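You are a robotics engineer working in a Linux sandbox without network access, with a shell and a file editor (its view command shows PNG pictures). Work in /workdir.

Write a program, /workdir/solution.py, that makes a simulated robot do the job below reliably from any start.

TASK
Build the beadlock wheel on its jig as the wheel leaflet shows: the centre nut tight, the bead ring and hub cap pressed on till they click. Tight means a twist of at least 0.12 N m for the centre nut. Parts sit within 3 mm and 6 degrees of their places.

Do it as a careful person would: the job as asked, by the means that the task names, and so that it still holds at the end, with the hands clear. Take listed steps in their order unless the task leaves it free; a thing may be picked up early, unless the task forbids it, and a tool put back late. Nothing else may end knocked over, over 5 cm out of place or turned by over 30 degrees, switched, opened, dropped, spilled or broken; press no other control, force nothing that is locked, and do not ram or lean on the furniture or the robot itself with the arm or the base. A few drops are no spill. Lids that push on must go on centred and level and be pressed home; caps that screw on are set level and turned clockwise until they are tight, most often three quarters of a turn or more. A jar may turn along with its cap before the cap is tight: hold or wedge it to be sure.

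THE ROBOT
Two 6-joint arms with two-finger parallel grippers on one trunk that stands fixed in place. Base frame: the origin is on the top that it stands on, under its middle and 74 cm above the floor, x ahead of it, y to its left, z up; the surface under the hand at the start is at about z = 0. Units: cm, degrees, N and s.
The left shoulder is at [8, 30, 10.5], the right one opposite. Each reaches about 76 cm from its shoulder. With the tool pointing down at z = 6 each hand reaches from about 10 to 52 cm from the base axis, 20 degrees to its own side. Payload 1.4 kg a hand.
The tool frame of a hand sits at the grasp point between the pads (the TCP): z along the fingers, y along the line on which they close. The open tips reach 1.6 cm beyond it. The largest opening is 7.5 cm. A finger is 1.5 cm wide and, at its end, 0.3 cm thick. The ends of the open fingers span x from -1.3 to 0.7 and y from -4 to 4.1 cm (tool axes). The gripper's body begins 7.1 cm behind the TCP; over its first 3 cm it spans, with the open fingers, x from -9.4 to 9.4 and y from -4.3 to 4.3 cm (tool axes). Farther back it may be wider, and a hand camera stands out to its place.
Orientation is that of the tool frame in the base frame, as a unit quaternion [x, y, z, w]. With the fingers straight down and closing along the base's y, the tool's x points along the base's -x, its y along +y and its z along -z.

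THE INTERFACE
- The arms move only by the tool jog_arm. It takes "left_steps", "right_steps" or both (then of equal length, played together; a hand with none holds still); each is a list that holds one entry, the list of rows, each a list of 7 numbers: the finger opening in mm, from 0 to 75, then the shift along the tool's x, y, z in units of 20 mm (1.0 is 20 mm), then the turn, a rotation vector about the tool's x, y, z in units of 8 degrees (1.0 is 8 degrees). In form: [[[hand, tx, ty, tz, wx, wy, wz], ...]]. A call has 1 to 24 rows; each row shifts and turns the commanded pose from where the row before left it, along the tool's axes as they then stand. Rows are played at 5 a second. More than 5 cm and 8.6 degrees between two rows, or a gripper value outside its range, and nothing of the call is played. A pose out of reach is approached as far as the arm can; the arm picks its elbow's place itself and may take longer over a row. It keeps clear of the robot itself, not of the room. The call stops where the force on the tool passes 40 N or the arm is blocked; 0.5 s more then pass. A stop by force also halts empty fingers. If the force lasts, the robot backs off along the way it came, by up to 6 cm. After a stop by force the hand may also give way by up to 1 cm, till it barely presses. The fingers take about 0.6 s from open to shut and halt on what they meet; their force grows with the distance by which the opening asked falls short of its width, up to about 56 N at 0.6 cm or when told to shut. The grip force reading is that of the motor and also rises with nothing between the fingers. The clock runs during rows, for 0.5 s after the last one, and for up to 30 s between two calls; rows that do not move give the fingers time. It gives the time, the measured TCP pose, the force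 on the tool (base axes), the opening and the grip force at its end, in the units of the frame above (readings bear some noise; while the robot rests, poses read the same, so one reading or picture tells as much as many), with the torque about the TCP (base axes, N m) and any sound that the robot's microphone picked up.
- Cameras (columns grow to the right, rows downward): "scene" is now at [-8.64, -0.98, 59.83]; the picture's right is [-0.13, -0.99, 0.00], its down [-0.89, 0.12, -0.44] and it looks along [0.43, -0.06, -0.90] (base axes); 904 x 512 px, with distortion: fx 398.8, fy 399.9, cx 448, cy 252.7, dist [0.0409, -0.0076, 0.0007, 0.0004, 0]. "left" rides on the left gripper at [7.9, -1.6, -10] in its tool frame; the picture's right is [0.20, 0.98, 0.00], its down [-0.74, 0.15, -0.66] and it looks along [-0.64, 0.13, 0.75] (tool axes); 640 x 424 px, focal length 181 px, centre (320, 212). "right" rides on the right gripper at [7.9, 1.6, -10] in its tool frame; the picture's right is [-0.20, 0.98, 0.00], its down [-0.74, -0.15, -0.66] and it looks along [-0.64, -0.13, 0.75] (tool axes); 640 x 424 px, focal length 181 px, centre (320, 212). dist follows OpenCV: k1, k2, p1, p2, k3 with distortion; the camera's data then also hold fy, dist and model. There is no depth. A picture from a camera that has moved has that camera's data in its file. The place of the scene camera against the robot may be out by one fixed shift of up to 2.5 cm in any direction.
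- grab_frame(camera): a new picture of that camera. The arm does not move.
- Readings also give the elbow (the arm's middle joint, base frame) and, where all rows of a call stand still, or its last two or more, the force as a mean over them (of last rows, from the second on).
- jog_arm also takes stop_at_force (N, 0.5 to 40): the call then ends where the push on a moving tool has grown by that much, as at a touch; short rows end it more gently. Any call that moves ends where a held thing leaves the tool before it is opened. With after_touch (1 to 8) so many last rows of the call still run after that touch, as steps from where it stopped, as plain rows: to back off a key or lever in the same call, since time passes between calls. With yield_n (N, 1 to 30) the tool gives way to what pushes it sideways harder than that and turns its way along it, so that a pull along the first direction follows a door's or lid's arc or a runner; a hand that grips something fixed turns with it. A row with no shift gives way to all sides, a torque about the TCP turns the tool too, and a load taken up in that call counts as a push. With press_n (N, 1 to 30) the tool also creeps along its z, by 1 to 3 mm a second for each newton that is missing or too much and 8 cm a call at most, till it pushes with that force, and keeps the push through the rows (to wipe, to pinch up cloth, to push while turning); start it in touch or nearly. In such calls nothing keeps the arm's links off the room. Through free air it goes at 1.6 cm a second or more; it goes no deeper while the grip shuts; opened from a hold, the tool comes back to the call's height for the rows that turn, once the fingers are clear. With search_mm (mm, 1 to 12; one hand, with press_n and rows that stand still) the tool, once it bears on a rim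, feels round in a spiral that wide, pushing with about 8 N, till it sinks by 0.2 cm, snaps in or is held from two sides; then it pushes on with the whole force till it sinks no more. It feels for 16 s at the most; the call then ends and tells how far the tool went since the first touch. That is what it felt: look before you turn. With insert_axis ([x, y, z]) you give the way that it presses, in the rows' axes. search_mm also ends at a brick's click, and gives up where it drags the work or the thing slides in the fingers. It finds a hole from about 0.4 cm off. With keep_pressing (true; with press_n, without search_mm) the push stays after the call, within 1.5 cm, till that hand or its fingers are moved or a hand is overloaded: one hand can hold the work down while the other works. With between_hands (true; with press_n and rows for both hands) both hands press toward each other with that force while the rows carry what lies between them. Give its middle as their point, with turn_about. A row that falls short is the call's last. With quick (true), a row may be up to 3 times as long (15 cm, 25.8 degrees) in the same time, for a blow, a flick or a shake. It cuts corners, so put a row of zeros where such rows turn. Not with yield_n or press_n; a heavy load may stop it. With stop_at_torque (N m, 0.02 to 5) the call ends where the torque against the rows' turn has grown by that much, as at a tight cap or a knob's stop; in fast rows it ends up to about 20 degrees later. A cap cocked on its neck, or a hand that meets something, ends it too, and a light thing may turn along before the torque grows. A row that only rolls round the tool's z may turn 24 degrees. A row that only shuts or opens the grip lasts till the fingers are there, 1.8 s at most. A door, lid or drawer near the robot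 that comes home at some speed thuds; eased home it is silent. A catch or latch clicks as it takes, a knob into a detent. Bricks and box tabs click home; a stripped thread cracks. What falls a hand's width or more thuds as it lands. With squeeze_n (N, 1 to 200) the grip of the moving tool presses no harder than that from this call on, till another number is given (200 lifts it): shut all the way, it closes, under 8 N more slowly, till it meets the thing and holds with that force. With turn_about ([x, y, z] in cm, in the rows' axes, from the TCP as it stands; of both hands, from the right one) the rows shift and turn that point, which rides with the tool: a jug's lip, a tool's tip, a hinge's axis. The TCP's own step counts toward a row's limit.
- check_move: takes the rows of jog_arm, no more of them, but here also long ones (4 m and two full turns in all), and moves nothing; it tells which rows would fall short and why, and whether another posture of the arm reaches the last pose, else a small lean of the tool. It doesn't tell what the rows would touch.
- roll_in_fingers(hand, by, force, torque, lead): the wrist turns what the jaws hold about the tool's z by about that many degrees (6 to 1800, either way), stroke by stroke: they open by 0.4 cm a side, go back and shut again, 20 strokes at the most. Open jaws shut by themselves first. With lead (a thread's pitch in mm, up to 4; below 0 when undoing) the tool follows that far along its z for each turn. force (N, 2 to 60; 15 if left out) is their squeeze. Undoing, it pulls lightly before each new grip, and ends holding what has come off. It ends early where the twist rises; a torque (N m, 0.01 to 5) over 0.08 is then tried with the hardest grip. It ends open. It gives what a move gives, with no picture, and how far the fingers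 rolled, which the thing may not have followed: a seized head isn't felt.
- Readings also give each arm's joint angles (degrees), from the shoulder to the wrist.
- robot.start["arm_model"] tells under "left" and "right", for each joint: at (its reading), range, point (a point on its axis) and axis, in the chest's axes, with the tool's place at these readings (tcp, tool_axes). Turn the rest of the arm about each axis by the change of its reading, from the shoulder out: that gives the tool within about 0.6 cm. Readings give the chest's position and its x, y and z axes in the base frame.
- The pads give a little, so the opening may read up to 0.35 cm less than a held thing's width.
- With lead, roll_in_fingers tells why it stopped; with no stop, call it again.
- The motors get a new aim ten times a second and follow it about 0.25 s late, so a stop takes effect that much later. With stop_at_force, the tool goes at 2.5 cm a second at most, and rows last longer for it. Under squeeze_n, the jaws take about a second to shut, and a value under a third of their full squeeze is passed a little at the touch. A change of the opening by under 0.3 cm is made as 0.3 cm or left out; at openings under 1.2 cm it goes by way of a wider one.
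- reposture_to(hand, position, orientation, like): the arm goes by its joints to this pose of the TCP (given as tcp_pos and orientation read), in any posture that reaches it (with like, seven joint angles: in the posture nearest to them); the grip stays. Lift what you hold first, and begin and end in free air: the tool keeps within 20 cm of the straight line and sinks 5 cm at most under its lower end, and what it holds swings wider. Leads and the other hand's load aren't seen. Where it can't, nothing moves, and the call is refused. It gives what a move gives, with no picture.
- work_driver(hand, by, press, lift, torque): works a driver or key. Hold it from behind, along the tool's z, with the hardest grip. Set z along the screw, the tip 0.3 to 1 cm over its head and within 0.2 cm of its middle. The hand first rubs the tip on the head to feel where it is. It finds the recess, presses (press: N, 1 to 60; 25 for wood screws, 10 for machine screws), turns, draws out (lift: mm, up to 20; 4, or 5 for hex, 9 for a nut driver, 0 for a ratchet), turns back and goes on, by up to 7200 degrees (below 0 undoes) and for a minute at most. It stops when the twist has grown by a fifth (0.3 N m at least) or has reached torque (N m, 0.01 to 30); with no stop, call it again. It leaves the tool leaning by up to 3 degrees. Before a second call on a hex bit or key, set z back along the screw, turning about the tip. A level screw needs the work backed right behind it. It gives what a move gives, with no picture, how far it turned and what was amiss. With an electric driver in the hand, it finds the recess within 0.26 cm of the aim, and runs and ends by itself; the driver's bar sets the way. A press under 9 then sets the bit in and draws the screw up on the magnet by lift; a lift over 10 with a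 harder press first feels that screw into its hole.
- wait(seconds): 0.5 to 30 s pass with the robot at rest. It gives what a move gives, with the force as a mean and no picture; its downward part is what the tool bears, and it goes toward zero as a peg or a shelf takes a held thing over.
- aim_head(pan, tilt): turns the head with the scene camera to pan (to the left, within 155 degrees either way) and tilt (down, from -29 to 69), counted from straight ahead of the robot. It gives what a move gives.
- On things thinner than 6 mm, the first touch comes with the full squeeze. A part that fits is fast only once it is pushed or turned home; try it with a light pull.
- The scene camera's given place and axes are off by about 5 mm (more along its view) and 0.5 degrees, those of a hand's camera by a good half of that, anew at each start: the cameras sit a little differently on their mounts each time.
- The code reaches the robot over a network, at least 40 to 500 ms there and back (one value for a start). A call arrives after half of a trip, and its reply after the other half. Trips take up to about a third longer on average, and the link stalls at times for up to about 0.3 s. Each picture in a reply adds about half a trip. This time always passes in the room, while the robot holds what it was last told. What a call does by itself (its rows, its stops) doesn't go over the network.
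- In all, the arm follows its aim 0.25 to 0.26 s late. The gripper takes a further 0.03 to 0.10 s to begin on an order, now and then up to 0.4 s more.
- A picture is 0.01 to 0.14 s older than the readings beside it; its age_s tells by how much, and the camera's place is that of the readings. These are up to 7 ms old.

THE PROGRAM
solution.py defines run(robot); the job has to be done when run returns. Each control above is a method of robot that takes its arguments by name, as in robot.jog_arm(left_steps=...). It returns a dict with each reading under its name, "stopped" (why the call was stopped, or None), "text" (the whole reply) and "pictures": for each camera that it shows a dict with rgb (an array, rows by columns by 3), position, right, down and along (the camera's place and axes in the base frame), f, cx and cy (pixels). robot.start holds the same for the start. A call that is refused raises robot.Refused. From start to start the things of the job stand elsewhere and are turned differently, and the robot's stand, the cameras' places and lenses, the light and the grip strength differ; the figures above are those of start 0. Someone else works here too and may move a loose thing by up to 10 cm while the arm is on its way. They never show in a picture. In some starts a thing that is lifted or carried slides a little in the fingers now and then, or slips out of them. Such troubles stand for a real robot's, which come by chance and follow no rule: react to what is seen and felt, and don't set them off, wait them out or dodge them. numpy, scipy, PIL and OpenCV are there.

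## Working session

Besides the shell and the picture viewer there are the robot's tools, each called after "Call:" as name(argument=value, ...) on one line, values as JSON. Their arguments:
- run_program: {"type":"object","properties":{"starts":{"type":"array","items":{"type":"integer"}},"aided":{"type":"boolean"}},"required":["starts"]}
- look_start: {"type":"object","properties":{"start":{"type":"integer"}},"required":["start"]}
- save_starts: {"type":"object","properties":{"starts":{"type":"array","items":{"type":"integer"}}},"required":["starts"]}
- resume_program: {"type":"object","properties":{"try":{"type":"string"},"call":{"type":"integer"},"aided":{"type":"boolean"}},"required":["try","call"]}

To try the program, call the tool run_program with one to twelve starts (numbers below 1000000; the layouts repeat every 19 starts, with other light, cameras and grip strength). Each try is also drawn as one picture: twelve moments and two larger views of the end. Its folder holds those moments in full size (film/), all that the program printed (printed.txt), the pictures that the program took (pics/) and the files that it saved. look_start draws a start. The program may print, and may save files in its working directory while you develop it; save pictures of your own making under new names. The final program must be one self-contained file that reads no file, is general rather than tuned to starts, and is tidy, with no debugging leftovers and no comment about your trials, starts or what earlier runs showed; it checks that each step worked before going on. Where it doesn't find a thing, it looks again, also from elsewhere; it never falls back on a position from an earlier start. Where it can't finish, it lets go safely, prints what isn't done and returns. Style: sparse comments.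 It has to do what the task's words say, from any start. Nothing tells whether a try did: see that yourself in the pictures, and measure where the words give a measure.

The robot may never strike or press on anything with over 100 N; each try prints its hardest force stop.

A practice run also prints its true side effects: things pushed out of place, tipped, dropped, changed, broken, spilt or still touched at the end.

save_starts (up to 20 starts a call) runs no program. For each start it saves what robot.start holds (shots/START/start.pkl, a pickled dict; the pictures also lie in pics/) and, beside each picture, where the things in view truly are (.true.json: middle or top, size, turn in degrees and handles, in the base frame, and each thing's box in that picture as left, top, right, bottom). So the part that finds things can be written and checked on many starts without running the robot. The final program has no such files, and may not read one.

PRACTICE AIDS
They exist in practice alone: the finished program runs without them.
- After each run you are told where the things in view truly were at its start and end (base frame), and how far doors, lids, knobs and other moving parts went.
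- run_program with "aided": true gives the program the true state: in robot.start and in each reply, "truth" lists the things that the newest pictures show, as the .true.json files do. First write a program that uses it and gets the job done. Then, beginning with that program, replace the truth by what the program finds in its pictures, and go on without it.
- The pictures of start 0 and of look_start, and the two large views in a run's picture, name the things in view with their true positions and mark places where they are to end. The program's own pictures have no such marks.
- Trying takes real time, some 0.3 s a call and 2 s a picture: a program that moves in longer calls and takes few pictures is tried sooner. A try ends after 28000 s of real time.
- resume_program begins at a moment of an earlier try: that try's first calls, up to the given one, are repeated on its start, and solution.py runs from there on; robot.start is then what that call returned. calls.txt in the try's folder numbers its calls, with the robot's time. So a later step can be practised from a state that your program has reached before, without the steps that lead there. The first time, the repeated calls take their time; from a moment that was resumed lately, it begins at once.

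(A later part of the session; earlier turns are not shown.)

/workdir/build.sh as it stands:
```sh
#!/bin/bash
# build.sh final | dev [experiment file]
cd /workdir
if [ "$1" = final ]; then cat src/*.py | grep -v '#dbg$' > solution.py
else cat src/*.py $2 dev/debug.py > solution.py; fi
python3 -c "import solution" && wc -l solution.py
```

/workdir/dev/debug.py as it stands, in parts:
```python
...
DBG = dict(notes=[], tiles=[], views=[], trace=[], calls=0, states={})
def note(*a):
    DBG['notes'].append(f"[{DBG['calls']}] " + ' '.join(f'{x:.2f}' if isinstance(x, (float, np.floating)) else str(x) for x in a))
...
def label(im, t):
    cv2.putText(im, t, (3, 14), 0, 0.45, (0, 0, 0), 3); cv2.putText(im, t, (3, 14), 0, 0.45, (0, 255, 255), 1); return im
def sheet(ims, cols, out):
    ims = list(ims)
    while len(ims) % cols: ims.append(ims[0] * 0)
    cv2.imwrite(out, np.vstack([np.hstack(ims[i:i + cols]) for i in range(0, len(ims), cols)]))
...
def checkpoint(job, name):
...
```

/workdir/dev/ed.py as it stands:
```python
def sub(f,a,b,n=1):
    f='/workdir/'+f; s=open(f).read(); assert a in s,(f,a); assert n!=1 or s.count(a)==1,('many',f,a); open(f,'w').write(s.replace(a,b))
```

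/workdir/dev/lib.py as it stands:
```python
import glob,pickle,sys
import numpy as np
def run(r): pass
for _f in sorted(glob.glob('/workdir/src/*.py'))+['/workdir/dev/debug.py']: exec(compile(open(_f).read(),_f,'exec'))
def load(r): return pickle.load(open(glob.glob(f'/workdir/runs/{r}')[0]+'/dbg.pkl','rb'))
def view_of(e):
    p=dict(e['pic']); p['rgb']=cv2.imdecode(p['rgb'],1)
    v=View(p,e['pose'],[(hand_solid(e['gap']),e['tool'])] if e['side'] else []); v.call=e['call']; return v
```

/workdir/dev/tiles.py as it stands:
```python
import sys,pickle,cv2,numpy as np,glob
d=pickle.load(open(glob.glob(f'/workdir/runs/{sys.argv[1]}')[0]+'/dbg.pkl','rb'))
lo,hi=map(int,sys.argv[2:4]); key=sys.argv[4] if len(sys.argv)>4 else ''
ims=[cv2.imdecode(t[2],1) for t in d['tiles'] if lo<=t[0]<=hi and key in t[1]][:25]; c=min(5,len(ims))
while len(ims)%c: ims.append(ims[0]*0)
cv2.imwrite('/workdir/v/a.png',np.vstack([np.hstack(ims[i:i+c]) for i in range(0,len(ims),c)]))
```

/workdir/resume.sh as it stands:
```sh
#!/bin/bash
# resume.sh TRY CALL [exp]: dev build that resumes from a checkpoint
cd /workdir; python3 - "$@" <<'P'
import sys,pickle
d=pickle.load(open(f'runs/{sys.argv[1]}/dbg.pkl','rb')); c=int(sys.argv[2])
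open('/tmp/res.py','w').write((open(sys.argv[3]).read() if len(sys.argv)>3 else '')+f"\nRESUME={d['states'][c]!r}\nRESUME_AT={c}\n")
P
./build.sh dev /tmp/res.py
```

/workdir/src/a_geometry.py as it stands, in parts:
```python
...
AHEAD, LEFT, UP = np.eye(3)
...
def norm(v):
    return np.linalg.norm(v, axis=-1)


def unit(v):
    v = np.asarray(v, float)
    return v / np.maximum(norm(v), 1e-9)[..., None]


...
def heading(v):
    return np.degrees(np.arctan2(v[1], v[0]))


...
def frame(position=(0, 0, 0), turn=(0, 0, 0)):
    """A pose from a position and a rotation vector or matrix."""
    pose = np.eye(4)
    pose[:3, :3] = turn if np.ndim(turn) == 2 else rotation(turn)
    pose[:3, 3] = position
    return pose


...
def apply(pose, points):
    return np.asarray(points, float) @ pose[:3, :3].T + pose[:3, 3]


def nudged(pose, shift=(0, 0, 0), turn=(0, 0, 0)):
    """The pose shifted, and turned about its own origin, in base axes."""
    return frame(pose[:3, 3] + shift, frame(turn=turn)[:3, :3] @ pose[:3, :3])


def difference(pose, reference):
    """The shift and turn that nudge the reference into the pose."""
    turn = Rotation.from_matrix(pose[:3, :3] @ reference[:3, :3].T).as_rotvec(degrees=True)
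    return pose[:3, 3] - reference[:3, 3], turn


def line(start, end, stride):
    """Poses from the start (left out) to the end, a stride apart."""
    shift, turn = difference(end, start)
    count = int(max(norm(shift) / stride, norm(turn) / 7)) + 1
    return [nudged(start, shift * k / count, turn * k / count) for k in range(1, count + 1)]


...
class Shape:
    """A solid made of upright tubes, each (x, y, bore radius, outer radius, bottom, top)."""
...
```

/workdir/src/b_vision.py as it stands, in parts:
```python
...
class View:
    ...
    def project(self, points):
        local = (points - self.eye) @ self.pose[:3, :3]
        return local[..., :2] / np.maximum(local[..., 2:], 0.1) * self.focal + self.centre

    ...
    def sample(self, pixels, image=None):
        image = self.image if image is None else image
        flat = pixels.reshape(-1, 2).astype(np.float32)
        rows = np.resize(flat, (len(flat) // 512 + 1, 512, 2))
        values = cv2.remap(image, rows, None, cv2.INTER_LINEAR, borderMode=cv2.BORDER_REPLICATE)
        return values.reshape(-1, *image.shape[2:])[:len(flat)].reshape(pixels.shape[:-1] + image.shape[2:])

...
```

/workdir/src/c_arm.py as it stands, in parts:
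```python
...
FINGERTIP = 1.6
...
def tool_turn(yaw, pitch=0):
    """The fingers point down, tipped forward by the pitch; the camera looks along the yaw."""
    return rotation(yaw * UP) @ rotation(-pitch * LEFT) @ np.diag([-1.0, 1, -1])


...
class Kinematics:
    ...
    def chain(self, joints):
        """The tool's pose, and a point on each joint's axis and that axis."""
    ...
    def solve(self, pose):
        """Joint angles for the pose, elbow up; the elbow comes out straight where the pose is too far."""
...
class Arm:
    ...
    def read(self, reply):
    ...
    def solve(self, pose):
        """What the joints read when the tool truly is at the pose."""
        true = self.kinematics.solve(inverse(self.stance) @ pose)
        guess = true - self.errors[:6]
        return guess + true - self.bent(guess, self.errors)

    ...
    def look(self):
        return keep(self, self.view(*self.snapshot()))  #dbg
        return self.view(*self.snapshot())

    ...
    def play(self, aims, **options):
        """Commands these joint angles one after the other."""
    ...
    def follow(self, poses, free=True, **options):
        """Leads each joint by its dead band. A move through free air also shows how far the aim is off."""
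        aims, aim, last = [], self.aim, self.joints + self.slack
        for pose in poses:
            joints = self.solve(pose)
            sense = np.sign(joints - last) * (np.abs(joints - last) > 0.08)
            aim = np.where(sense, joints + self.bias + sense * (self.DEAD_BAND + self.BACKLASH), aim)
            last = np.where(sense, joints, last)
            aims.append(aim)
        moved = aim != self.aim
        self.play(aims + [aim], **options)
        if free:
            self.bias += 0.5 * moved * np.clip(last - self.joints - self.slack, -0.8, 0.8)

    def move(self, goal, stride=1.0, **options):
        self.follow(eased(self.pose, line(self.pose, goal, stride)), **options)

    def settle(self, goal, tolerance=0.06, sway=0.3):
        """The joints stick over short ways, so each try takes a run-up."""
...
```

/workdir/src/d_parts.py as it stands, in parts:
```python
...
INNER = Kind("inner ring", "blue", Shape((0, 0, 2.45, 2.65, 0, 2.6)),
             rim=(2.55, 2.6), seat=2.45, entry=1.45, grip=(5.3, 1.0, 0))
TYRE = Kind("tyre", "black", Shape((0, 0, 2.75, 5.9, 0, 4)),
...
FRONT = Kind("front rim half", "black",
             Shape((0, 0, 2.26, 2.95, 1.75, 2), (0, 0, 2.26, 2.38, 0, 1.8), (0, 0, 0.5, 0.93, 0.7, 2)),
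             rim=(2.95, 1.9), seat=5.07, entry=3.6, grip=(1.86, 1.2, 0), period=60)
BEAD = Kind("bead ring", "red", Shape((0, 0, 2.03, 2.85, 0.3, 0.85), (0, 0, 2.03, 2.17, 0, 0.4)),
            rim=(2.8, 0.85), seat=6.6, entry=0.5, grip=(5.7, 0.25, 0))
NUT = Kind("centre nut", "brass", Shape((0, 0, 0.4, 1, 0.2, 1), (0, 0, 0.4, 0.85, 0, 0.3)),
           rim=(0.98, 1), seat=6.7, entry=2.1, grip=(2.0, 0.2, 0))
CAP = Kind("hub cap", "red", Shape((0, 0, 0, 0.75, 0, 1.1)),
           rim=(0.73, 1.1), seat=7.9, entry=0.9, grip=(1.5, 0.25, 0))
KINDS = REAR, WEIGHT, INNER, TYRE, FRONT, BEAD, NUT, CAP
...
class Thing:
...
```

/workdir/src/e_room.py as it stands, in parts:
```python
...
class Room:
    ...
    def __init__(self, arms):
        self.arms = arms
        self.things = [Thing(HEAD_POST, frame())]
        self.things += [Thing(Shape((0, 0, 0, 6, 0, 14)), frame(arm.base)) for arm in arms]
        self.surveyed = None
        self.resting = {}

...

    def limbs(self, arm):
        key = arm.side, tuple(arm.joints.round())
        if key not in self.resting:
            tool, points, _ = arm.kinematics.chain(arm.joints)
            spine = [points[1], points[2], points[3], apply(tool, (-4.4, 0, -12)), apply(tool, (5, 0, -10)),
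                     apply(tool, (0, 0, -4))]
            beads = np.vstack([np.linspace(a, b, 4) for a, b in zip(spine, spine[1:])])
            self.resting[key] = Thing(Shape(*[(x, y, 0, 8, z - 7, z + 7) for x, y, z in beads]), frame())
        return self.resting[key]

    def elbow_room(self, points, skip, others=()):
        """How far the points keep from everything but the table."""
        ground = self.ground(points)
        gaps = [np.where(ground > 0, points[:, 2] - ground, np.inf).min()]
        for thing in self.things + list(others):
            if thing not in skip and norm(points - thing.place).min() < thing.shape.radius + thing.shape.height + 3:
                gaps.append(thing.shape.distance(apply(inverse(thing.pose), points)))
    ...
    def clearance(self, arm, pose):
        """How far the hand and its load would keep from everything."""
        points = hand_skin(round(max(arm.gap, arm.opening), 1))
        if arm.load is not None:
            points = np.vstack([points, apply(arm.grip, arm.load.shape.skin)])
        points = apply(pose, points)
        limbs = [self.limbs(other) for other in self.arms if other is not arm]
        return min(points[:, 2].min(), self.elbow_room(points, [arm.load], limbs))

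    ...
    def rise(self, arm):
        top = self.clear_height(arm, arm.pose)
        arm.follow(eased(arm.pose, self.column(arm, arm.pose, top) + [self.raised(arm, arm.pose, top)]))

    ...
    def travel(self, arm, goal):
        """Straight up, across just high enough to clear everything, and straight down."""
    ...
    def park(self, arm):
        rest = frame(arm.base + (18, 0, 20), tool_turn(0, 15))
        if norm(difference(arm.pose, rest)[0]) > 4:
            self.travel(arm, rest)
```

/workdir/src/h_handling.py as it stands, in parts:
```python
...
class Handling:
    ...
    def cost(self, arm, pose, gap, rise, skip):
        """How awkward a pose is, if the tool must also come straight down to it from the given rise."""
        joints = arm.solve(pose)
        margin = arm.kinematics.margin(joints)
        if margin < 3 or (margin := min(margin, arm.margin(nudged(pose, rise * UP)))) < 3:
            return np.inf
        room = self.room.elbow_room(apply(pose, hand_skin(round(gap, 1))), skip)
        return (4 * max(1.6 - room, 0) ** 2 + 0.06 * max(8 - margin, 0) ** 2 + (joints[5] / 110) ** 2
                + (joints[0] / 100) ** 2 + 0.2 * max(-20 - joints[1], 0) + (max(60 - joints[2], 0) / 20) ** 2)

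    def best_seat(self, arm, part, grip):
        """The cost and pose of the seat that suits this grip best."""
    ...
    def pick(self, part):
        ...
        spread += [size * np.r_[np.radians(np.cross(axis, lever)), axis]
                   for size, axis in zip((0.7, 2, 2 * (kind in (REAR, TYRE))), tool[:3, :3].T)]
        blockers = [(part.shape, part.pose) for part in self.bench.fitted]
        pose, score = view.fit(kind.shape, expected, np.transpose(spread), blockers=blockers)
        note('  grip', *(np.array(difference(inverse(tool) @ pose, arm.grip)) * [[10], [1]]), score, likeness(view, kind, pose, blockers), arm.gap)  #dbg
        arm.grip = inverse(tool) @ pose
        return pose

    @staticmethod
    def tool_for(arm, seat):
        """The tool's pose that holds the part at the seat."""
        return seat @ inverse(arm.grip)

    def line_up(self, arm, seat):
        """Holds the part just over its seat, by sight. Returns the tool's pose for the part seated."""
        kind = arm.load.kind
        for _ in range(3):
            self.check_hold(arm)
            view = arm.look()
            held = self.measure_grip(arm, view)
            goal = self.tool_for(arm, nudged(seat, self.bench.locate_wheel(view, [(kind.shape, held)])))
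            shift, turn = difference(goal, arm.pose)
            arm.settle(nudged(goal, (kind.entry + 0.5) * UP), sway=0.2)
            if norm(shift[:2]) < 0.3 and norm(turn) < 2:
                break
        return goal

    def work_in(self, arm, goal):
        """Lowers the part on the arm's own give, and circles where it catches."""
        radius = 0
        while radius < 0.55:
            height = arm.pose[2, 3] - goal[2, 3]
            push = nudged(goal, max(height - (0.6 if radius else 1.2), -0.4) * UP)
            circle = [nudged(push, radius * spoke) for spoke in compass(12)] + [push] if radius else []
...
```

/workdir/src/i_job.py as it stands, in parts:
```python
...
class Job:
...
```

```bash
cd /workdir; grep -v settle runs/019_start0/notes.txt | cut -c1-200 | head -60; cat > dev/where.py <<'P'
from lib import *
d=load(sys.argv[1]); ims=[]; R=float(sys.argv[2]) if len(sys.argv)>2 else 3.6
for e in d['views']:
    if 'where' in e:
        v=view_of(e); c=apply(e['where'],UP*.8); a=unit(c-v.eye); r=unit(np.cross(a,e['where'][:3,2])); u=np.cross(r,a)
        P=c+np.linspace(-R,R,600)[None,:,None]*r+np.linspace(R*.55,-R*.55,330)[:,None,None]*u
        im=v.sample(v.project(P)); im=(255*np.clip(im/np.percentile(im,98),0,1)**.5).astype('u1')[...,::-1].copy()
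        ims.append(label(im,f"{e['call']} elev {np.degrees(np.arcsin(-a@e['where'][:3,2])):.0f} dist {norm(c-v.eye):.1f}"))
sheet(ims,2,'/workdir/v/a.png')
P
python3 dev/where.py 019_start0
```

```text
[186] plan front rim half left 1.11 pitch 0.00 [ 41.36  48.99  56.63  73.38  89.11 -15.6 ]
[188] confirm front rim half [0.02 0.23 0.  ] [  0.     0.   -21.66] 0.16
[188] plan front rim half left 0.75 pitch 0.00 [ 41.12  48.59  57.37  73.06  89.11 -15.59]
[191] confirm front rim half [0.02 0.06 0.  ] [0.   0.   3.36] 0.14
[192] gripped 1.91 21.60 [ 0.03 -0.    2.91]
[193] held [36.25 -3.35 10.09] 9.99
[202]   grip [-0.41  0.12  0.46] [0.45 1.25 0.  ] 0.25 0.15 1.91
[202]   wheel [ 0.07  0.01 -0.03] 0.21
[205]   work 0 4.09 -> [ 0.95 -0.54 34.41] [ 1.8 -0.5  4.3] 1.91
[206]   work 0.17 3.44 -> [ 1.23 -0.02 34.4 ] [ 0.4 -0.6  2.4] 1.91
[207]   work 0.34 3.44 -> [-0.82 -0.74 27.26] [ 1.2 -0.6 -0.2] 1.91
[208]   work 0 2.73 -> [-1.04 -0.49 14.91] [-0.6 -0.2  0.3] 1.91
[209]   work 0 1.49 -> [-0.79 -0.44  2.71] [-0.5 -0.2  0. ] 1.91
[210]   work 0 0.27 -> [-0.57 -0.13 -0.89] [-0.9 -0.5  3.2] 1.91
[214] seated front rim half [-0.21  0.13  0.05] [ 1.04 -0.01  0.  ] 0.32 0.19
[214] ===== placed
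[214] side 38.05 2.59
[216] side 33.58 0.59
[218] plan bead ring left 1.78 pitch 0.00 [26.95 53.04 51.75 74.34 89.22 98.05]
[221] confirm bead ring [0.09 0.1  0.  ] [0. 0. 0.] 0.35
[221] plan bead ring left 1.28 pitch 0.00 [26.8  53.12 51.61 74.41 89.22 98.05]
[224] confirm bead ring [ 0.04 -0.    0.  ] [0. 0. 0.] 0.28
[226] gripped 5.68 21.00 [0.08 0.   1.69]
[228] held [36.11 -3.23 11.37] 9.77
[237]   grip [ 0.32  0.22 -0.77] [ 0.76 -0.87  0.  ] 0.47 0.33 5.68
[237]   wheel [ 0.31  0.13 -0.18] 0.23
[242]   work 0 0.97 -> [ 0.33 -0.58  2.49] [1.  0.3 4.1] 5.68
[243]   work 0.17 0.25 -> [0.27 0.14 2.31] [ 0.1 -0.3  2.4] 5.68
[244]   work 0.34 0.23 -> [ 0.67 -0.25  2.64] [-0.2 -0.3  2.4] 5.68
[245]   work 0.51 0.26 -> [-0.35 -0.91  2.6 ] [ 1.3 -0.4  2.4] 5.68
[246]   grip [ 0.47 -0.07 -0.37] [ 0.04 -0.48  0.  ] 0.46 0.29 5.68
[248]   grip [-0.02  0.02  0.  ] [0.54 0.31 0.  ] 0.44 0.32 5.68
[248]   wheel [-0.47  0.07 -0.17] 0.17
[251]   work 0 1.01 -> [-0.14 -0.9   2.75] [ 1.9 -0.9  4.5] 5.68
[252]   work 0.17 0.28 -> [-0.2  -0.1   2.99] [ 0.2 -1.1  3.9] 5.68
[253]   work 0.34 0.30 -> [-0.58 -0.53  3.23] [ 0.9 -0.9  4.3] 5.68
[254]   work 0.51 0.32 -> [1.4  0.01 3.53] [ 1.4 -0.7  3. ] 5.68
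[255]   grip [ 0.27 -0.1  -0.29] [-0.13  0.15  0.  ] 0.43 0.28 5.68
[257]   work 0 1.10 -> [ 0.08 -0.39  3.32] [0.4 0.9 3.4] 5.68
[258]   work 0.17 0.33 -> [0.36 0.32 3.21] [-0.5 -0.7  3.6] 5.68
[259]   work 0.34 0.32 -> [-0.55 -0.41  3.26] [ 1.3 -0.1  3.3] 5.68
[260]   work 0.51 0.33 -> [ 0.48 -0.54  3.43] [ 0.8 -1.1  3.8] 5.68
[260] NOT SEATED
[264] seated bead ring [-0.9   0.62  2.49] [ 0.03 -0.46 -0.  ] 0.60 0.43
[264] ===== placed
[264] side 38.05 2.59
[266] side 33.58 0.59
```

View /workdir/v/a.png

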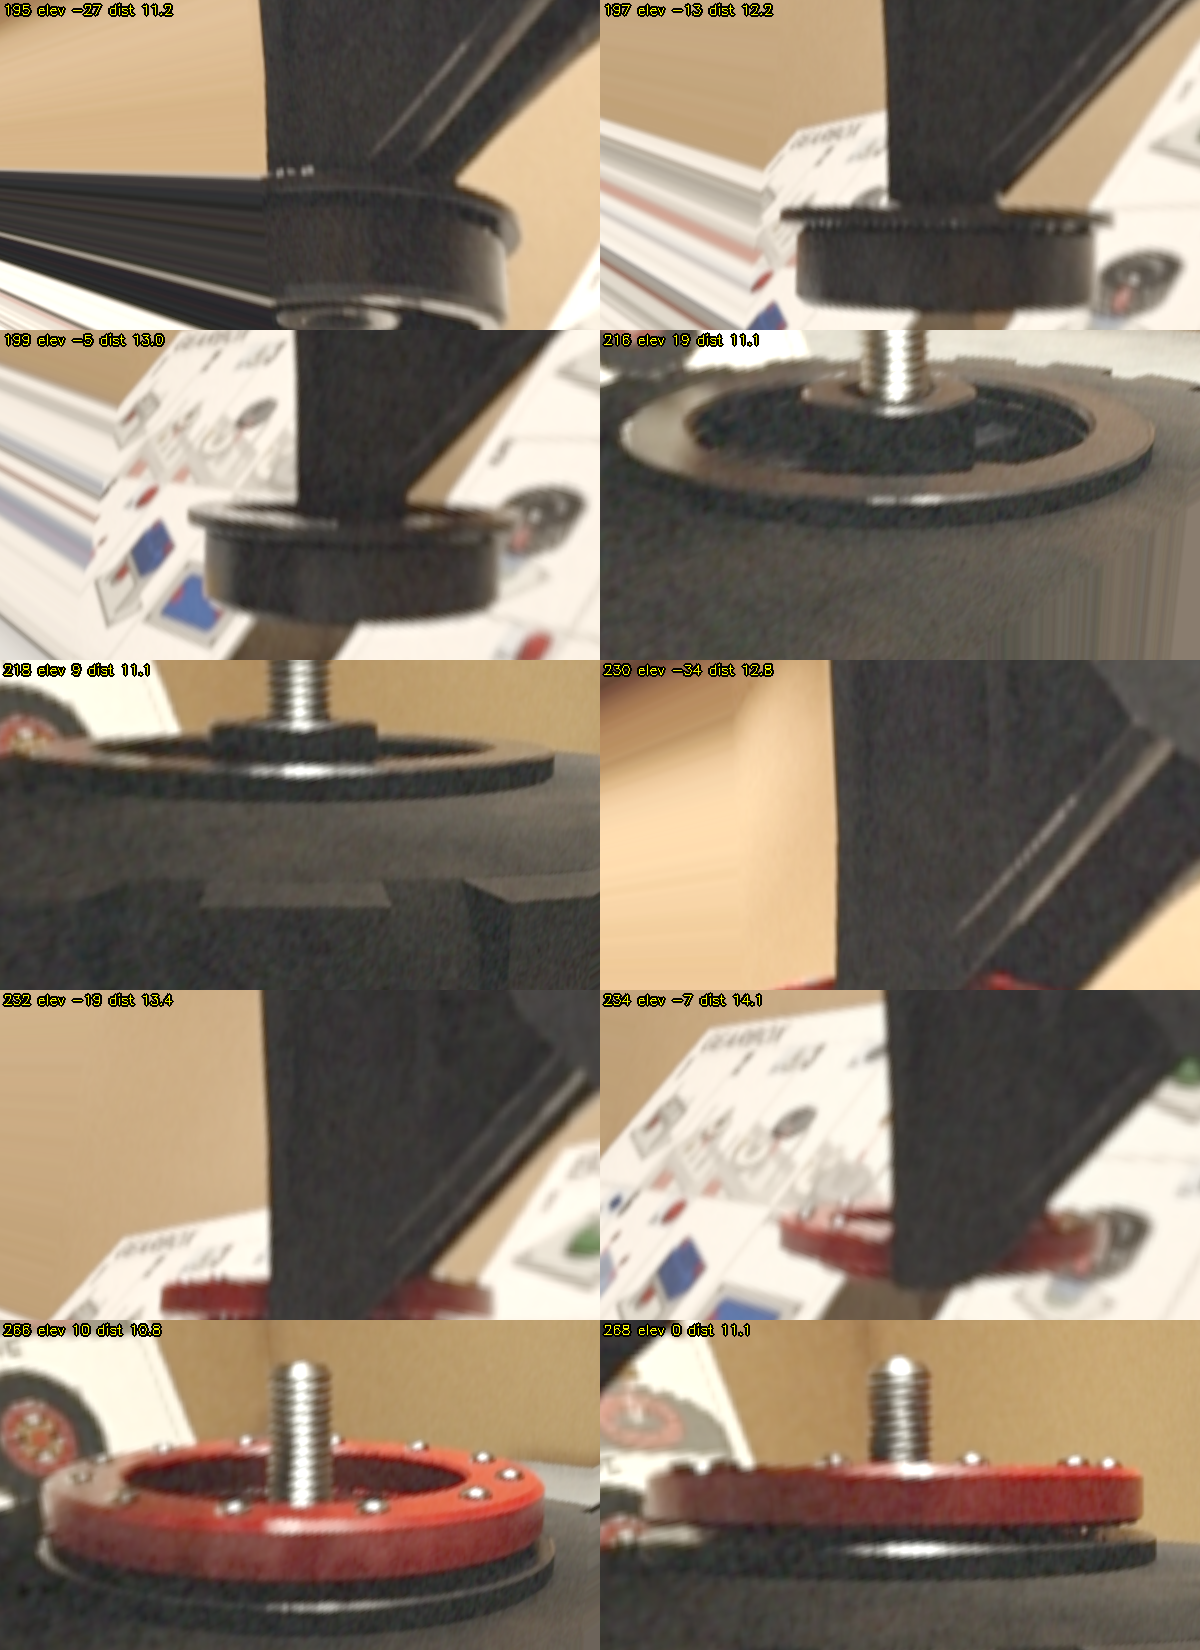

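```bash
cd /workdir && python3 - <<'P'
import sys; sys.path.insert(0,'/workdir/dev')
from lib import *
d=load('019_start0')
for e in d['views']:
    if 'where' in e: print(e['call'],e['side'],e['where'][:3,3],'eye',e['pose'][:3,3],e['pic']['position'],[(t['centre'],t['tilt']) for t in e['truth'] if t['name'] in('front rim half','bead ring')])
for t in d['trace']:
    if 192<=t[0]<=202: print(t[0],t[1],t[2],t[3],t[4],t[8][:3,3])
P
sed -n 7,16p runs/019_start0/calls.txt; tail -3 runs/019_start0/calls.txt
```

```text
195 right [36.25 -3.35 10.09] eye [ 31.87 -12.54   6.39] [ 32.25 -10.72   7.67] [([39.9, 0.8, 11.1], 10), ([48.2, 4.0, 0.5], 0)]
197 right [36.25 -3.35 10.09] eye [ 30.26 -13.75   8.76] [ 30.89 -12.05   9.6 ] [([41.1, 2.0, 10.4], 10), ([48.2, 4.0, 0.5], 0)]
199 right [36.25 -3.35 10.09] eye [ 29.39 -14.32  10.44] [ 30.16 -12.53  11.25] [([41.5, 2.4, 10.4], 11), ([48.2, 4.0, 0.5], 0)]
216 left [28.34  3.44  5.07] eye [21.53 11.45  9.53] [21.63 11.35  9.94] [([29.3, 3.9, 6.1], 0), ([48.2, 4.0, 0.5], 0)]
218 left [28.34  3.44  5.07] eye [21.26 11.81  7.63] [21.42 11.76  8.04] [([29.3, 3.9, 6.1], 0), ([48.2, 4.0, 0.5], 0)]
230 right [36.11 -3.23 11.37] eye [ 30.97 -12.75   5.48] [ 31.33 -10.87   6.69] [([40.3, 1.8, 11.3], 10)]
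232 right [36.11 -3.23 11.37] eye [ 29.17 -14.01   8.34] [ 29.81 -12.21   9.3 ] [([41.2, 2.3, 11.4], 11)]
234 right [36.11 -3.23 11.37] eye [ 27.98 -14.7   11.01] [ 28.75 -12.89  11.71] [([41.6, 2.5, 11.4], 12)]
266 left [28.34  3.44  6.6 ] eye [21.48 11.55  9.31] [21.66 11.49  9.72] [([29.2, 3.9, 6.1], 0), ([29.2, 3.9, 7.1], 0)]
268 left [28.34  3.44  6.6 ] eye [21.16 11.94  7.42] [21.24 11.83  7.82] [([29.2, 3.9, 6.1], 0), ([29.2, 3.9, 7.1], 0)]
192 left 3 [ 40.79  48.7   57.24  73.01  89.15 -16.12] [ 41.01  48.6   57.1   73.3   89.19 -15.8 ] [38.39  2.21  2.91]
193 left 18 [46.75 47.35 35.36 86.46 88.91 -2.27] [46.79 46.5  36.49 85.88 88.99 -2.48] [35.93 -3.01 12.95]
194 right 22 [ 34.39  -3.44 144.73 -34.98 107.61   9.89] [ 33.09  -5.27 144.97 -38.4  109.8   12.68] [ 43.58 -12.12  11.84]
196 right 6 [ 31.61  -3.34 132.06  -9.79 102.88  11.52] [ 31.01  -5.48 132.69 -10.62 103.38  12.31] [ 42.86 -12.04  11.03]
198 right 5 [ 30.61   1.06 119.6    8.63 100.49  13.11] [ 30.32  -4.09 125.62   3.01 101.19  12.31] [ 42.13 -12.3   10.96]
200 right 17 [  1.45 -18.6  101.48  81.21  89.98   3.61] [ -1.1  -25.12 110.39  74.81  87.9    1.92] [ 23.31 -30.07  18.05]
201 left 19 [41.66 20.69 80.51 77.73 88.91 62.89] [42.01 21.27 79.98 78.18 88.98 62.9 ] [28.45  3.25 12.07]
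7 20.2 s grab_frame
8 24.0 s jog_arm
9 24.3 s grab_frame
10 27.7 s jog_arm
11 28.0 s grab_frame
12 32.0 s jog_arm
13 32.3 s grab_frame
14 35.9 s jog_arm
15 36.2 s grab_frame
16 40.0 s jog_arm
266 636.2 s grab_frame
267 639.2 s jog_arm
268 639.5 s grab_frame
```

```bash
cd /workdir
python3 - <<'P'
import sys; sys.path.insert(0,'dev')
from ed import sub
sub('src/d_parts.py','''Shape((0, 0, 2.26, 2.95, 1.75, 2), (0, 0, 2.26, 2.38, 0, 1.8), (0, 0, 0.5, 0.93, 0.7, 2)),
             rim=(2.95, 1.9), seat=5.07, entry=3.6, grip=(1.86, 1.2, 0), period=60)''','''Shape((0, 0, 2.2, 2.95, 1.4, 1.6), (0, 0, 2.2, 2.38, 0, 1.45), (0, 0, 0.47, 1, 0, 2)),
             rim=(2.95, 1.5), seat=5.1, entry=3.7, grip=(2.0, 1.1, 0), period=60)''')
sub('src/d_parts.py','Shape((0, 0, 2.03, 2.85, 0.3, 0.85), (0, 0, 2.03, 2.17, 0, 0.4))','Shape((0, 0, 2.03, 2.85, 0.3, 0.8), (0, 0, 2.03, 2.17, 0, 0.35))')
sub('src/d_parts.py','seat=6.7, entry=2.1','seat=7.1, entry=1.7')
sub('src/d_parts.py','seat=7.9, entry=0.9','seat=8.1, entry=0.7')
sub('src/d_parts.py','seat=2.45','seat=2.5',0)
P
cat > exp/e5.py <<'P'

K = np.array([120, 120, 120, 15, 15, 15.]) * np.pi / 180
def push(arm, pose, force):
    joints = arm.solve(pose)
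    tool, points, axes = arm.kinematics.chain(joints)
    tip = apply(tool, (0, 0, FINGERTIP))
    torque = np.cross(axes, tip - points) @ (-force * UP) / 100
    return joints + arm.bias + torque / K + np.sign(torque) * (np.abs(torque) > 0.05) * arm.DEAD_BAND
def build(self):
    room, bench, h = self.room, self.bench, self.handling
    arm = room.arms[0]
    arm.opening = 4.5
    goal = frame(bench.jig.place + (7.45 + FINGERTIP) * UP, tool_turn(heading(bench.jig.place - arm.base)))
    room.travel(arm, nudged(goal, 2 * UP)); arm.settle(nudged(goal, 0.5 * UP)); arm.look()
    arm.move(goal, 0.3)
    for f in (3, 6, 10, 14, 18, 22, 26, 30, 15, 0):
        a = push(arm, goal, f)
        arm.play([(a + arm.aim) / 2, a, a, a])
        note('push', f, *(np.array(difference(arm.pose, goal)) * [[10], [1]]), arm.force, arm.torque, arm.aim - arm.joints)
    note(arm.reply['text'])
    room.rise(arm); arm.look()
    checkpoint(self, 'pressed')
    arm = h.pick(next(p for p in bench.loose if p.kind is NUT))
    cost, seat = h.best_seat(arm, arm.load, arm.grip)
    room.travel(arm, nudged(h.tool_for(arm, seat), (NUT.entry + 0.6) * UP))
    goal = h.line_up(arm, seat)
    checkpoint(self, 'nut lined up')
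    for z in (1.6, 1.3, 1.0, 0.7):
        arm.follow(line(arm.pose, nudged(goal, z * UP), 0.2), free=False)
        note('down', z, *(np.array(difference(arm.pose, goal)) * [[10], [1]]), arm.force, arm.torque)
    arm.look()
    note([t for t in DBG['truth'] if t['name'] in ('centre nut', 'bead ring')])
    checkpoint(self, 'nut on')
Job.build = build
P
./resume.sh 019_start0 264 exp/e5.py
```

```text
1358 solution.py
```

Call:
resume_program(try="019_start0", call=264, aided=true)

```text
start 0: the program ran to its end; ended at 668 s after 20 calls; force stops 0; side effects: none; picture: runs/020_start0/film.png
truly, at the start (base frame, cm): rear rim half middle [32.8, 15.9, 3.3], turned -74.0 degrees; brass weight middle [32.5, -8.9, 1.1], turned 11.0 degrees; brass weight middle [34.1, -4.5, 1.1], turned -111.0 degrees; brass weight middle [18.6, 0.1, 1.1], turned -89.0 degrees; brass weight middle [34.2, -25.6, 1.1], turned -179.0 degrees; inner ring middle [9.7, 6.4, 1.3], turned -72.0 degrees; crawler tyre middle [45.9, 16.9, 2.0], turned -179.0 degrees; front rim half middle [39.4, 2.5, 1.0], turned -169.0 degrees; bead ring middle [48.2, 4.0, 0.5], turned 155.0 degrees; centre nut middle [12.5, -11.5, 0.5], turned -163.0 degrees; hub cap middle [41.9, -5.8, 0.6], turned -73.0 degrees; thumb nut middle [42.2, 36.9, 0.6], turned -90.0 degrees; thumb nut middle [42.2, 41.9, 0.6], turned -90.0 degrees; scrap tray middle [30.2, 37.9, 1.1], turned -90.0 degrees; gearbox cover middle [41.7, 52.4, 1.7], turned -90.0 degrees; gearbox leaflet middle [63.1, 53.4, 13.3], turned -90.0 degrees
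truly, at the end (base frame, cm): rear rim half middle [29.2, 3.9, 5.5], turned -91.0 degrees; brass weight middle [30.2, 4.9, 4.0], turned -142.0 degrees; inner ring middle [29.2, 3.9, 3.8], turned -87.0 degrees; crawler tyre middle [29.2, 3.9, 4.5], turned 165.0 degrees; front rim half middle [29.2, 3.9, 6.1], turned -92.0 degrees; bead ring middle [29.2, 3.9, 7.0], turned 88.0 degrees; centre nut middle [12.5, -11.5, 0.5], turned -163.0 degrees; hub cap middle [41.9, -5.8, 0.6], turned -73.0 degrees; wheel leaflet middle [63.1, 2.9, 13.3], turned -90.0 degrees; scrap tray middle [30.2, 37.9, 1.1], turned -90.0 degrees
  File "solution.py", line 1252, in run
    if 'RESUME' in globals(): DBG['calls'] = RESUME_AT; return restore(robot, RESUME).build()  #dbg
                                                               ~~~~~~~~~~~~~~~~~~~~~~~~~~~~^^
  File "solution.py", line 1276, in build
    arm = h.pick(next(p for p in bench.loose if p.kind is NUT))
  File "solution.py", line 1119, in pick
    self.room.travel(arm, self.room.raised(arm, grasp, part.place[2] + kind.shape.height + FINGERTIP + 2))
    ~~~~~~~~~~~~~~~~^^^^^^^^^^^^^^^^^^^^^^^^^^^^^^^^^^^^^^^^^^^^^^^^^^^^^^^^^^^^^^^^^^^^^^^^^^^^^^^^^^^^^^
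  File "solution.py", line 799, in travel
    heights = [self.clear_height(arm, pose) for pose in poses]
               ~~~~~~~~~~~~~~~~~^^^^^^^^^^^
  File "solution.py", line 777, in clear_height
    raise Failure(f"the {arm.side} arm's way is blocked")
<run_path>.Failure: the left arm's way is blocked

calls 284 pics 2 cpu 1
```

```bash
cd /workdir; grep -v settle runs/020_start0/notes.txt | cut -c1-330 | head -70
```

```text
[272] push 3 [-0.12 -0.75  1.  ] [-0.18 -0.11 -0.02] [ 0.1 -1.5  4.8] [ 0.03 -0.01  0.02] [-0.16  0.64  1.42 -1.33  0.01  0.03]
[273] push 6 [-0.2  -0.66  0.52] [-0.33 -0.23 -0.01] [-0.3  0.1  4.8] [ 0.03 -0.01 -0.03] [-0.15  1.33  1.33 -1.41  0.03 -0.05]
[274] push 10 [-0.29 -0.56  0.31] [-0.31 -0.22 -0.  ] [-1.3 -0.7  8.8] [-0.01  0.02 -0.01] [-0.07  1.97  1.67 -1.98  0.06 -0.06]
[275] push 14 [-0.23 -0.61  0.01] [-0.17 -0.1   0.  ] [-0.2 -0.2 11.2] [-0.01 -0.03  0.  ] [-0.09  2.4   2.28 -2.76  0.07 -0.05]
[276] push 18 [-0.12 -0.4  -0.4 ] [-0.18 -0.21  0.01] [-0.2  1.1 13.1] [ 0.02  0.01 -0.01] [-0.19  3.13  2.47 -3.16  0.02 -0.09]
[277] push 22 [-0.15 -0.41 -0.76] [-0.19 -0.2   0.  ] [ 0.7 -1.5 16.2] [0.04 0.03 0.01] [-0.11  3.77  2.78 -3.67  0.11 -0.08]
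[278] push 26 [-0.22 -0.75 -1.07] [-0.28 -0.14 -0.02] [ 0.5  0.  18.5] [0.06 0.02 0.03] [-0.07  4.38  3.16 -4.19  0.24 -0.01]
[279] EXTRA jog_arm {'heard': 'snap'}
[279] push 30 [-0.3  -0.71 -2.33] [-0.23 -0.08 -0.02] [ 0.  -0.8 20.5] [ 0.07 -0.07  0.  ] [-0.11  4.94  3.38 -4.61  0.28 -0.1 ]
[280] push 15 [-0.31 -0.8  -1.21] [-0.29 -0.11 -0.02] [-0.1  0.5 10.8] [ 0.07 -0.05  0.  ] [-0.08  2.62  2.03 -2.53  0.21  0.02]
[281] push 0 [-0.48 -0.44  0.27] [-0.22 -0.04 -0.01] [ 0.  -0.8  0.6] [0.04 0.03 0.03] [-0.02  0.    0.56 -0.44  0.12  0.08]
[281] t: 662.2
left_tcp_pos: [29.12, 3.49, 9.19]
left_orientation: [0.43, 0.903, -0.013, 0.006]
left_wrist_force: [0.0, -0.8, 0.6]
left_mean force: [0.41, -1.03, 0.85]
left_ft_torque: [0.04, 0.03, 0.03]
left_finger_gap: 4.39
left_grip_force: 0.1
left_joint angles: [48.6, 26.6, 0.0, 78.9, 73.2, 88.9, -2.2]
left_elbow: [15.11, 19.6, 34.09]
right_tcp_pos: [23.73, -29.48, 16.56]
right_orientation: [0.027, 0.979, 0.044, 0.199]
right_wrist_force: [0.7, 0.0, -0.6]
right_mean force: [-0.06, 0.03, -0.37]
right_ft_torque: [-0.04, 0.01, -0.04]
right_finger_gap: 7.46
right_grip_force: 0.1
right_joint angles: [-3.9, -31.4, 0.0, 118.3, 70.1, 84.2, 0.5]
right_elbow: [-5.69, -29.2, 32.99]
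left joints allow a turn about the tool's z of: [120.0, -120.0]
chest position: [-0.0, -0.01, 10.5]
chest axes: [[1.0, 0.0, 0.0], [0.0, 1.0, 0.0], [0.0, 0.0, 1.0]]
head pan, tilt: [-7.6, 64.1]
[283] ===== pressed
[283] plan centre nut left 0.93 pitch 0.00 [78.84 44.89 65.08 68.43 88.87 25.19]
[284] Traceback (most recent call last):
  File "solution.py", line 1354, in run
    try: _run(Spy(robot))
         ~~~~^^^^^^^^^^^^
  File "solution.py", line 1252, in run
    if 'RESUME' in globals(): DBG['calls'] = RESUME_AT; return restore(robot, RESUME).build()  #dbg
                                                               ~~~~~~~~~~~~~~~~~~~~~~~~~~~~^^
  File "solution.py", line 1276, in build
    arm = h.pick(next(p for p in bench.loose if p.kind is NUT))
  File "solution.py", line 1119, in pick
    self.room.travel(arm, self.room.raised(arm, grasp, part.place[2] + kind.shape.height + FINGERTIP + 2))
    ~~~~~~~~~~~~~~~~^^^^^^^^^^^^^^^^^^^^^^^^^^^^^^^^^^^^^^^^^^^^^^^^^^^^^^^^^^^^^^^^^^^^^^^^^^^^^^^^^^^^^^
  File "solution.py", line 799, in travel
    heights = [self.clear_height(arm, pose) for pose in poses]
               ~~~~~~~~~~~~~~~~~^^^^^^^^^^^
  File "solution.py", line 777, in clear_height
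    raise Failure(f"the {arm.side} arm's way is blocked")
<run_path>.Failure: the left arm's way is blocked
```

```bash
cd /workdir && python3 - <<'P'
import sys; sys.path.insert(0,'/workdir/dev')
from lib import *
for r in ('019_start0','020_start0'):
  d=load(r)
  for t in d['trace']:
    if t[1]=='right': print(t[0],t[1],t[2],t[3],t[4],t[5],t[6],t[7])
d=load('015_start0')
for side in ('left','right'):
  for t in [t for t in d['trace'] if t[1]==side][::8]: print(t[0],t[1],t[2],t[3]-t[4],t[5])
P
```

```text
194 right 22 [ 34.39  -3.44 144.73 -34.98 107.61   9.89] [ 33.09  -5.27 144.97 -38.4  109.8   12.68] [-0.08  0.15 -0.2   0.14 -0.19  0.19] [-4.7 -8.6  2.6] [ 1.   -0.43  0.58]
196 right 6 [ 31.61  -3.34 132.06  -9.79 102.88  11.52] [ 31.01  -5.48 132.69 -10.62 103.38  12.31] [ 0.32  0.55 -0.35  0.54 -0.59 -0.21] [-7.8 -9.9  2. ] [ 1.18 -0.71  0.65]
198 right 5 [ 30.61   1.06 119.6    8.63 100.49  13.11] [ 30.32  -4.09 125.62   3.01 101.19  12.31] [ 0.53  0.95 -0.36  0.56 -0.45 -0.4 ] [-11.9 -10.8   3.3] [ 1.2  -1.1   0.74]
200 right 17 [  1.45 -18.6  101.48  81.21  89.98   3.61] [ -1.1  -25.12 110.39  74.81  87.9    1.92] [ 0.48  1.35 -0.76  0.96 -0.49  0.  ] [ 0.3 -0.3  0. ] [-0.04 -0.03 -0.03]
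229 right 22 [ 35.7   -4.03 142.03 -29.9  108.04  10.23] [ 34.61  -5.21 146.88 -39.52 110.81  10.82] [ 0.88  1.75 -1.16  1.36 -0.09  0.4 ] [ -6.  -10.2   2.2] [ 0.88 -0.41  0.72]
231 right 6 [ 32.48  -3.88 128.85  -5.21 103.27  12.39] [ 32.29  -7.19 135.03 -10.88 104.5   11.6 ] [ 0.92  1.35 -1.56  1.76 -0.49  0.04] [-10.   -9.4   1.4] [ 0.91 -0.82  0.77]
233 right 5 [ 30.94   1.01 115.79  13.32 100.41  14.09] [ 31.28  -4.98 124.5    8.78 101.62  12.22] [ 0.62  1.75 -1.96  2.16 -0.77  0.32] [-11.3  -9.5   2.2] [ 0.9  -0.99  0.74]
235 right 16 [ -1.   -23.2  107.77  77.63  86.82   2.44] [ -3.79 -31.3  118.5   70.09  84.21   0.58] [ 0.22  2.15 -2.36  2.56 -0.9   0.72] [-0.3  1.2 -0.6] [0.   0.03 0.  ]
284 right 11 [  2.15 -17.3   99.54  83.24  90.34   5.4 ] [ -0.39 -25.59 110.5   75.48  87.7    3.39] [ 0.62  2.55 -2.76  2.96 -0.5   1.12] [-1.   0.5 -0.7] [ 0.    0.03 -0.01]
1 left 19 [ 0.21 -0.37  0.1   0.07  0.27  0.02] [0. 0. 0. 0. 0. 0.]
18 left 12 [-0.14  0.4  -0.67  0.4  -0.22 -0.03] [ 0.07 -0.01 -0.01  0.04  0.21  0.1 ]
54 left 17 [ 0.16  0.51 -0.31  0.3   0.    0.01] [-0.02 -0.02 -0.17  0.18  0.06 -0.04]
91 left 26 [ 0.12  0.3   0.25 -0.22  0.02  0.06] [ 0.09 -0.06 -0.05  0.08  0.04 -0.09]
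102 left 7 [ 0.05  0.09 -0.24  0.15 -0.24 -0.09] [-0.14 -0.03  0.23  0.01 -0.06 -0.15]
113 left 7 [ 0.01 -0.38  0.44 -0.37  0.02  0.01] [-0.05 -0.25  0.    0.06 -0.06 -0.14]
122 left 7 [ 0.1   0.42 -0.05 -0.03  0.16  0.06] [-0.05  0.03 -0.01 -0.04 -0.03 -0.09]
153 left 7 [ 0.13  0.28  0.32 -0.36  0.24 -0.14] [-0.13 -0.04  0.01  0.03  0.   -0.24]
164 left 3 [-0.06  0.47  0.11 -0.41  0.01  0.08] [-0.12  0.1  -0.03 -0.07 -0.11 -0.2 ]
176 left 7 [-0.15 -0.19 -0.16  0.03  0.46 -0.18] [-0.08 -0.04 -0.03  0.04  0.14 -0.13]
185 left 3 [-0.12 -0.23  0.28 -0.17  0.14 -0.37] [-0.05  0.01  0.    0.01  0.23 -0.2 ]
2 right 18 [ 0.04 -0.1   0.07 -0.2   0.21 -0.15] [0. 0. 0. 0. 0. 0.]
40 right 13 [-0.24  0.66 -0.87  0.47 -0.42 -0.08] [-0.16  0.25 -0.26  0.12 -0.05  0.16]
71 right 7 [ 0.2   0.65 -0.09 -0.02 -0.15  0.15] [ 0.04  0.3  -0.52  0.3  -0.05  0.08]
81 right 7 [-0.22  0.46 -0.36  0.2  -0.32 -0.22] [-0.06  0.11 -0.34  0.18  0.03  0.08]
131 right 8 [-0.02 -0.04  0.06  0.04  0.03 -0.14] [-0.1   0.08 -0.13  0.07 -0.02  0.1 ]
142 right 7 [-0.31  0.31 -0.29  0.13 -0.36 -0.2 ] [-0.16  0.11 -0.37  0.37 -0.19 -0.01]
```

```bash
cd /workdir
python3 - <<'P'
import sys; sys.path.insert(0,'dev')
from ed import sub
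sub('src/c_arm.py','''        if free:
            self.bias += 0.5 * moved * np.clip(last - self.joints - self.slack, -0.8, 0.8)
''','''        miss = last - self.joints - self.slack
        if free and np.abs(miss).max() > 1.2:
            note('RESYNC', miss, self.force)  #dbg
            self.aim = self.aim - miss
            self.move(poses[-1], free=False)
        elif free:
            self.bias += 0.5 * moved * miss
''')
sub('src/e_room.py','''    def limbs(self, arm):
        key = arm.side, tuple(arm.joints.round())
        if key not in self.resting:
            tool, points, _ = arm.kinematics.chain(arm.joints)
            spine = [points[1], points[2], points[3], apply(tool, (-4.4, 0, -12)), apply(tool, (5, 0, -10)),
                     apply(tool, (0, 0, -4))]
            beads = np.vstack([np.linspace(a, b, 4) for a, b in zip(spine, spine[1:])])
            self.resting[key] = Thing(Shape(*[(x, y, 0, 8, z - 7, z + 7) for x, y, z in beads]), frame())
        return self.resting[key]

    def elbow_room(self, points, skip, others=()):
        """How far the points keep from everything but the table."""
        ground = self.ground(points)
        gaps = [np.where(ground > 0, points[:, 2] - ground, np.inf).min()]
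        for thing in self.things + list(others):
''','''    @staticmethod
    def rest(arm):
        return frame(arm.base + (18, 0, 20), tool_turn(0, 15))

    def limbs(self, arm):
        """The room that the arm takes up at rest."""
        tool, points, _ = arm.kinematics.chain(arm.solve(self.rest(arm)))
        spine = [*points[1:4], *apply(tool, [(-4.4, 0, -12), (5, 0, -10), (0, 0, -4)])]
        beads = np.vstack([np.linspace(a, b, 4) for a, b in zip(spine, spine[1:])])
        return Thing(Shape(*[(x, y, 0, 7, z - 7, z + 7) for x, y, z in beads]), frame())

    def elbow_room(self, arm, points, skip):
        """How far the points keep from everything but the table. One arm works while the other rests."""
        ground = self.ground(points)
        gaps = [np.where(ground > 0, points[:, 2] - ground, np.inf).min()]
        if not self.resting: self.resting = {arm: self.limbs(arm) for arm in self.arms}  #dbg
        for thing in self.things + [limbs for other, limbs in self.resting.items() if other is not arm]:
''')
sub('src/e_room.py','''        limbs = [self.limbs(other) for other in self.arms if other is not arm]
        return min(points[:, 2].min(), self.elbow_room(points, [arm.load], limbs))''','''        return min(points[:, 2].min(), self.elbow_room(arm, points, [arm.load]))''')
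sub('src/e_room.py','''        rest = frame(arm.base + (18, 0, 20), tool_turn(0, 15))
        if norm(difference(arm.pose, rest)[0]) > 4:
            self.travel(arm, rest)''','''        if norm(difference(arm.pose, self.rest(arm))[0]) > 4:
            self.travel(arm, self.rest(arm))''')
sub('src/e_room.py','self.resting = {}','self.resting = {arm: self.limbs(arm) for arm in arms}')
sub('src/h_handling.py','self.room.elbow_room(apply','self.room.elbow_room(arm, apply')
sub('dev/mock.py','room.elbow_room(apply','room.elbow_room(arm,apply')
s=open('exp/e5.py').read()
a=s.index("    arm = room.arms[0]"); b=s.index("    arm = h.pick")
open('exp/e5.py','w').write(s[:a]+"    r = room.arms[1]; r.aim = r.joints.copy(); r.bias *= 0\n"+s[b:])
P
./resume.sh 020_start0 283 exp/e5.py; grep -c . runs/020_start0/calls.txt
```

```text
1352 solution.py
284
```

Call:
resume_program(try="020_start0", call=283, aided=true)

```text
start 0: the program ran to its end; ended at 705 s after 19 calls; force stops 0; side effects: bw nut is still touched; picture: runs/021_start0/film.png
truly, at the start (base frame, cm): rear rim half middle [32.8, 15.9, 3.3], turned -74.0 degrees; brass weight middle [32.5, -8.9, 1.1], turned 11.0 degrees; brass weight middle [34.1, -4.5, 1.1], turned -111.0 degrees; brass weight middle [18.6, 0.1, 1.1], turned -89.0 degrees; brass weight middle [34.2, -25.6, 1.1], turned -179.0 degrees; inner ring middle [9.7, 6.4, 1.3], turned -72.0 degrees; crawler tyre middle [45.9, 16.9, 2.0], turned -179.0 degrees; front rim half middle [39.4, 2.5, 1.0], turned -169.0 degrees; bead ring middle [48.2, 4.0, 0.5], turned 155.0 degrees; centre nut middle [12.5, -11.5, 0.5], turned -163.0 degrees; hub cap middle [41.9, -5.8, 0.6], turned -73.0 degrees; thumb nut middle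 [42.2, 36.9, 0.6], turned -90.0 degrees; thumb nut middle [42.2, 41.9, 0.6], turned -90.0 degrees; scrap tray middle [30.2, 37.9, 1.1], turned -90.0 degrees; gearbox cover middle [41.7, 52.4, 1.7], turned -90.0 degrees; gearbox leaflet middle [63.1, 53.4, 13.3], turned -90.0 degrees
truly, at the end (base frame, cm): rear rim half middle [29.2, 3.9, 5.5], turned -91.0 degrees; brass weight middle [30.3, 4.9, 4.0], turned -142.0 degrees; inner ring middle [29.2, 3.9, 3.8], turned -87.0 degrees; crawler tyre middle [29.2, 3.9, 4.5], turned 165.0 degrees; front rim half middle [29.2, 3.9, 6.1], turned -92.0 degrees; bead ring middle [29.2, 3.9, 7.0], turned 88.0 degrees; centre nut middle [29.2, 3.9, 8.4], turned -129.0 degrees; hub cap middle [41.9, -5.8, 0.6], turned -73.0 degrees; wheel leaflet middle [63.1, 2.9, 13.3], turned -90.0 degrees; scrap tray middle [30.2, 37.9, 1.1], turned -90.0 degrees; thumb nut middle [42.2, 36.9, 0.6], turned -90.0 degrees
calls 302 pics 4 cpu 1
```

```bash
cd /workdir; cat runs/021_start0/notes.txt | cut -c1-330 | head -70; python3 dev/tiles.py 021_start0 135 400
```

```text
[283] plan centre nut left 1.65 pitch 8.00 [81.56 37.   77.42 55.87 88.84 -1.95]
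[286] confirm centre nut [-0.03 -0.08  0.  ] [0. 0. 0.] 0.32
[286] plan centre nut left 1.15 pitch 8.00 [81.61 37.18 77.13 55.99 88.84 -1.95]
[289] confirm centre nut [-0.   -0.12  0.  ] [0. 0. 0.] 0.36
[289]   settle [ 0.09  2.25 -0.08] [-0.05 -0.03  0.12]
[290]   settle [0.29 0.65 1.56] [-0.04 -0.01 -0.  ]
[291] gripped 1.98 20.90 [ 0.07 -0.    1.85]
[293]   grip [ 0.35 -0.04 -0.67] [-0.04 -0.45 -0.  ] 0.45 0.33 1.98
[293]   wheel [ 0.1  -0.43  0.02] 0.18
[293]   settle [0.85 0.23 0.07] [-0.15 -0.35  0.15]
[294]   settle [ 0.2  -0.85 -0.45] [0.08 0.2  0.02]
[295]   settle [ 1.25 -0.65  2.29] [ 0.04 -0.06 -0.18]
[296]   settle [-0.99 -0.15 -1.15] [ 0.05  0.15 -0.05]
[297] ===== nut lined up
[298] down 1.60 [ 0.36  0.32 16.54] [-0.06 -0.11  0.  ] [0.  0.9 0.7] [ 0.02  0.04 -0.01]
[299] down 1.30 [ 0.64 -0.1  12.44] [-0.22 -0.09  0.01] [ 0.5 -0.1 -0.1] [ 0.01 -0.02 -0.03]
[300] down 1.00 [-0.11 -0.66 11.17] [-0.12 -0.08 -0.16] [-0.3  1.6 -0.6] [-0.02 -0.06  0.  ]
[301] down 0.70 [ 0.48 -0.55  7.66] [-0.24 -0.18 -0.09] [-0.2 -0.1  0.5] [-0.06 -0.05 -0.02]
[302] [{'name': 'bead ring', 'centre': [29.2, 3.9, 7.0], 'size': [5.7, 5.7, 0.9], 'yaw': 88.0, 'tilt': 1, 'foot_top_z': [6.5, 7.5]}, {'name': 'centre nut', 'centre': [29.2, 3.9, 8.4], 'size': [2.0, 2.0, 1.0], 'yaw': -129.0, 'tilt': 1, 'foot_top_z': [7.8, 8.9]}]
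[302] ===== nut on
```

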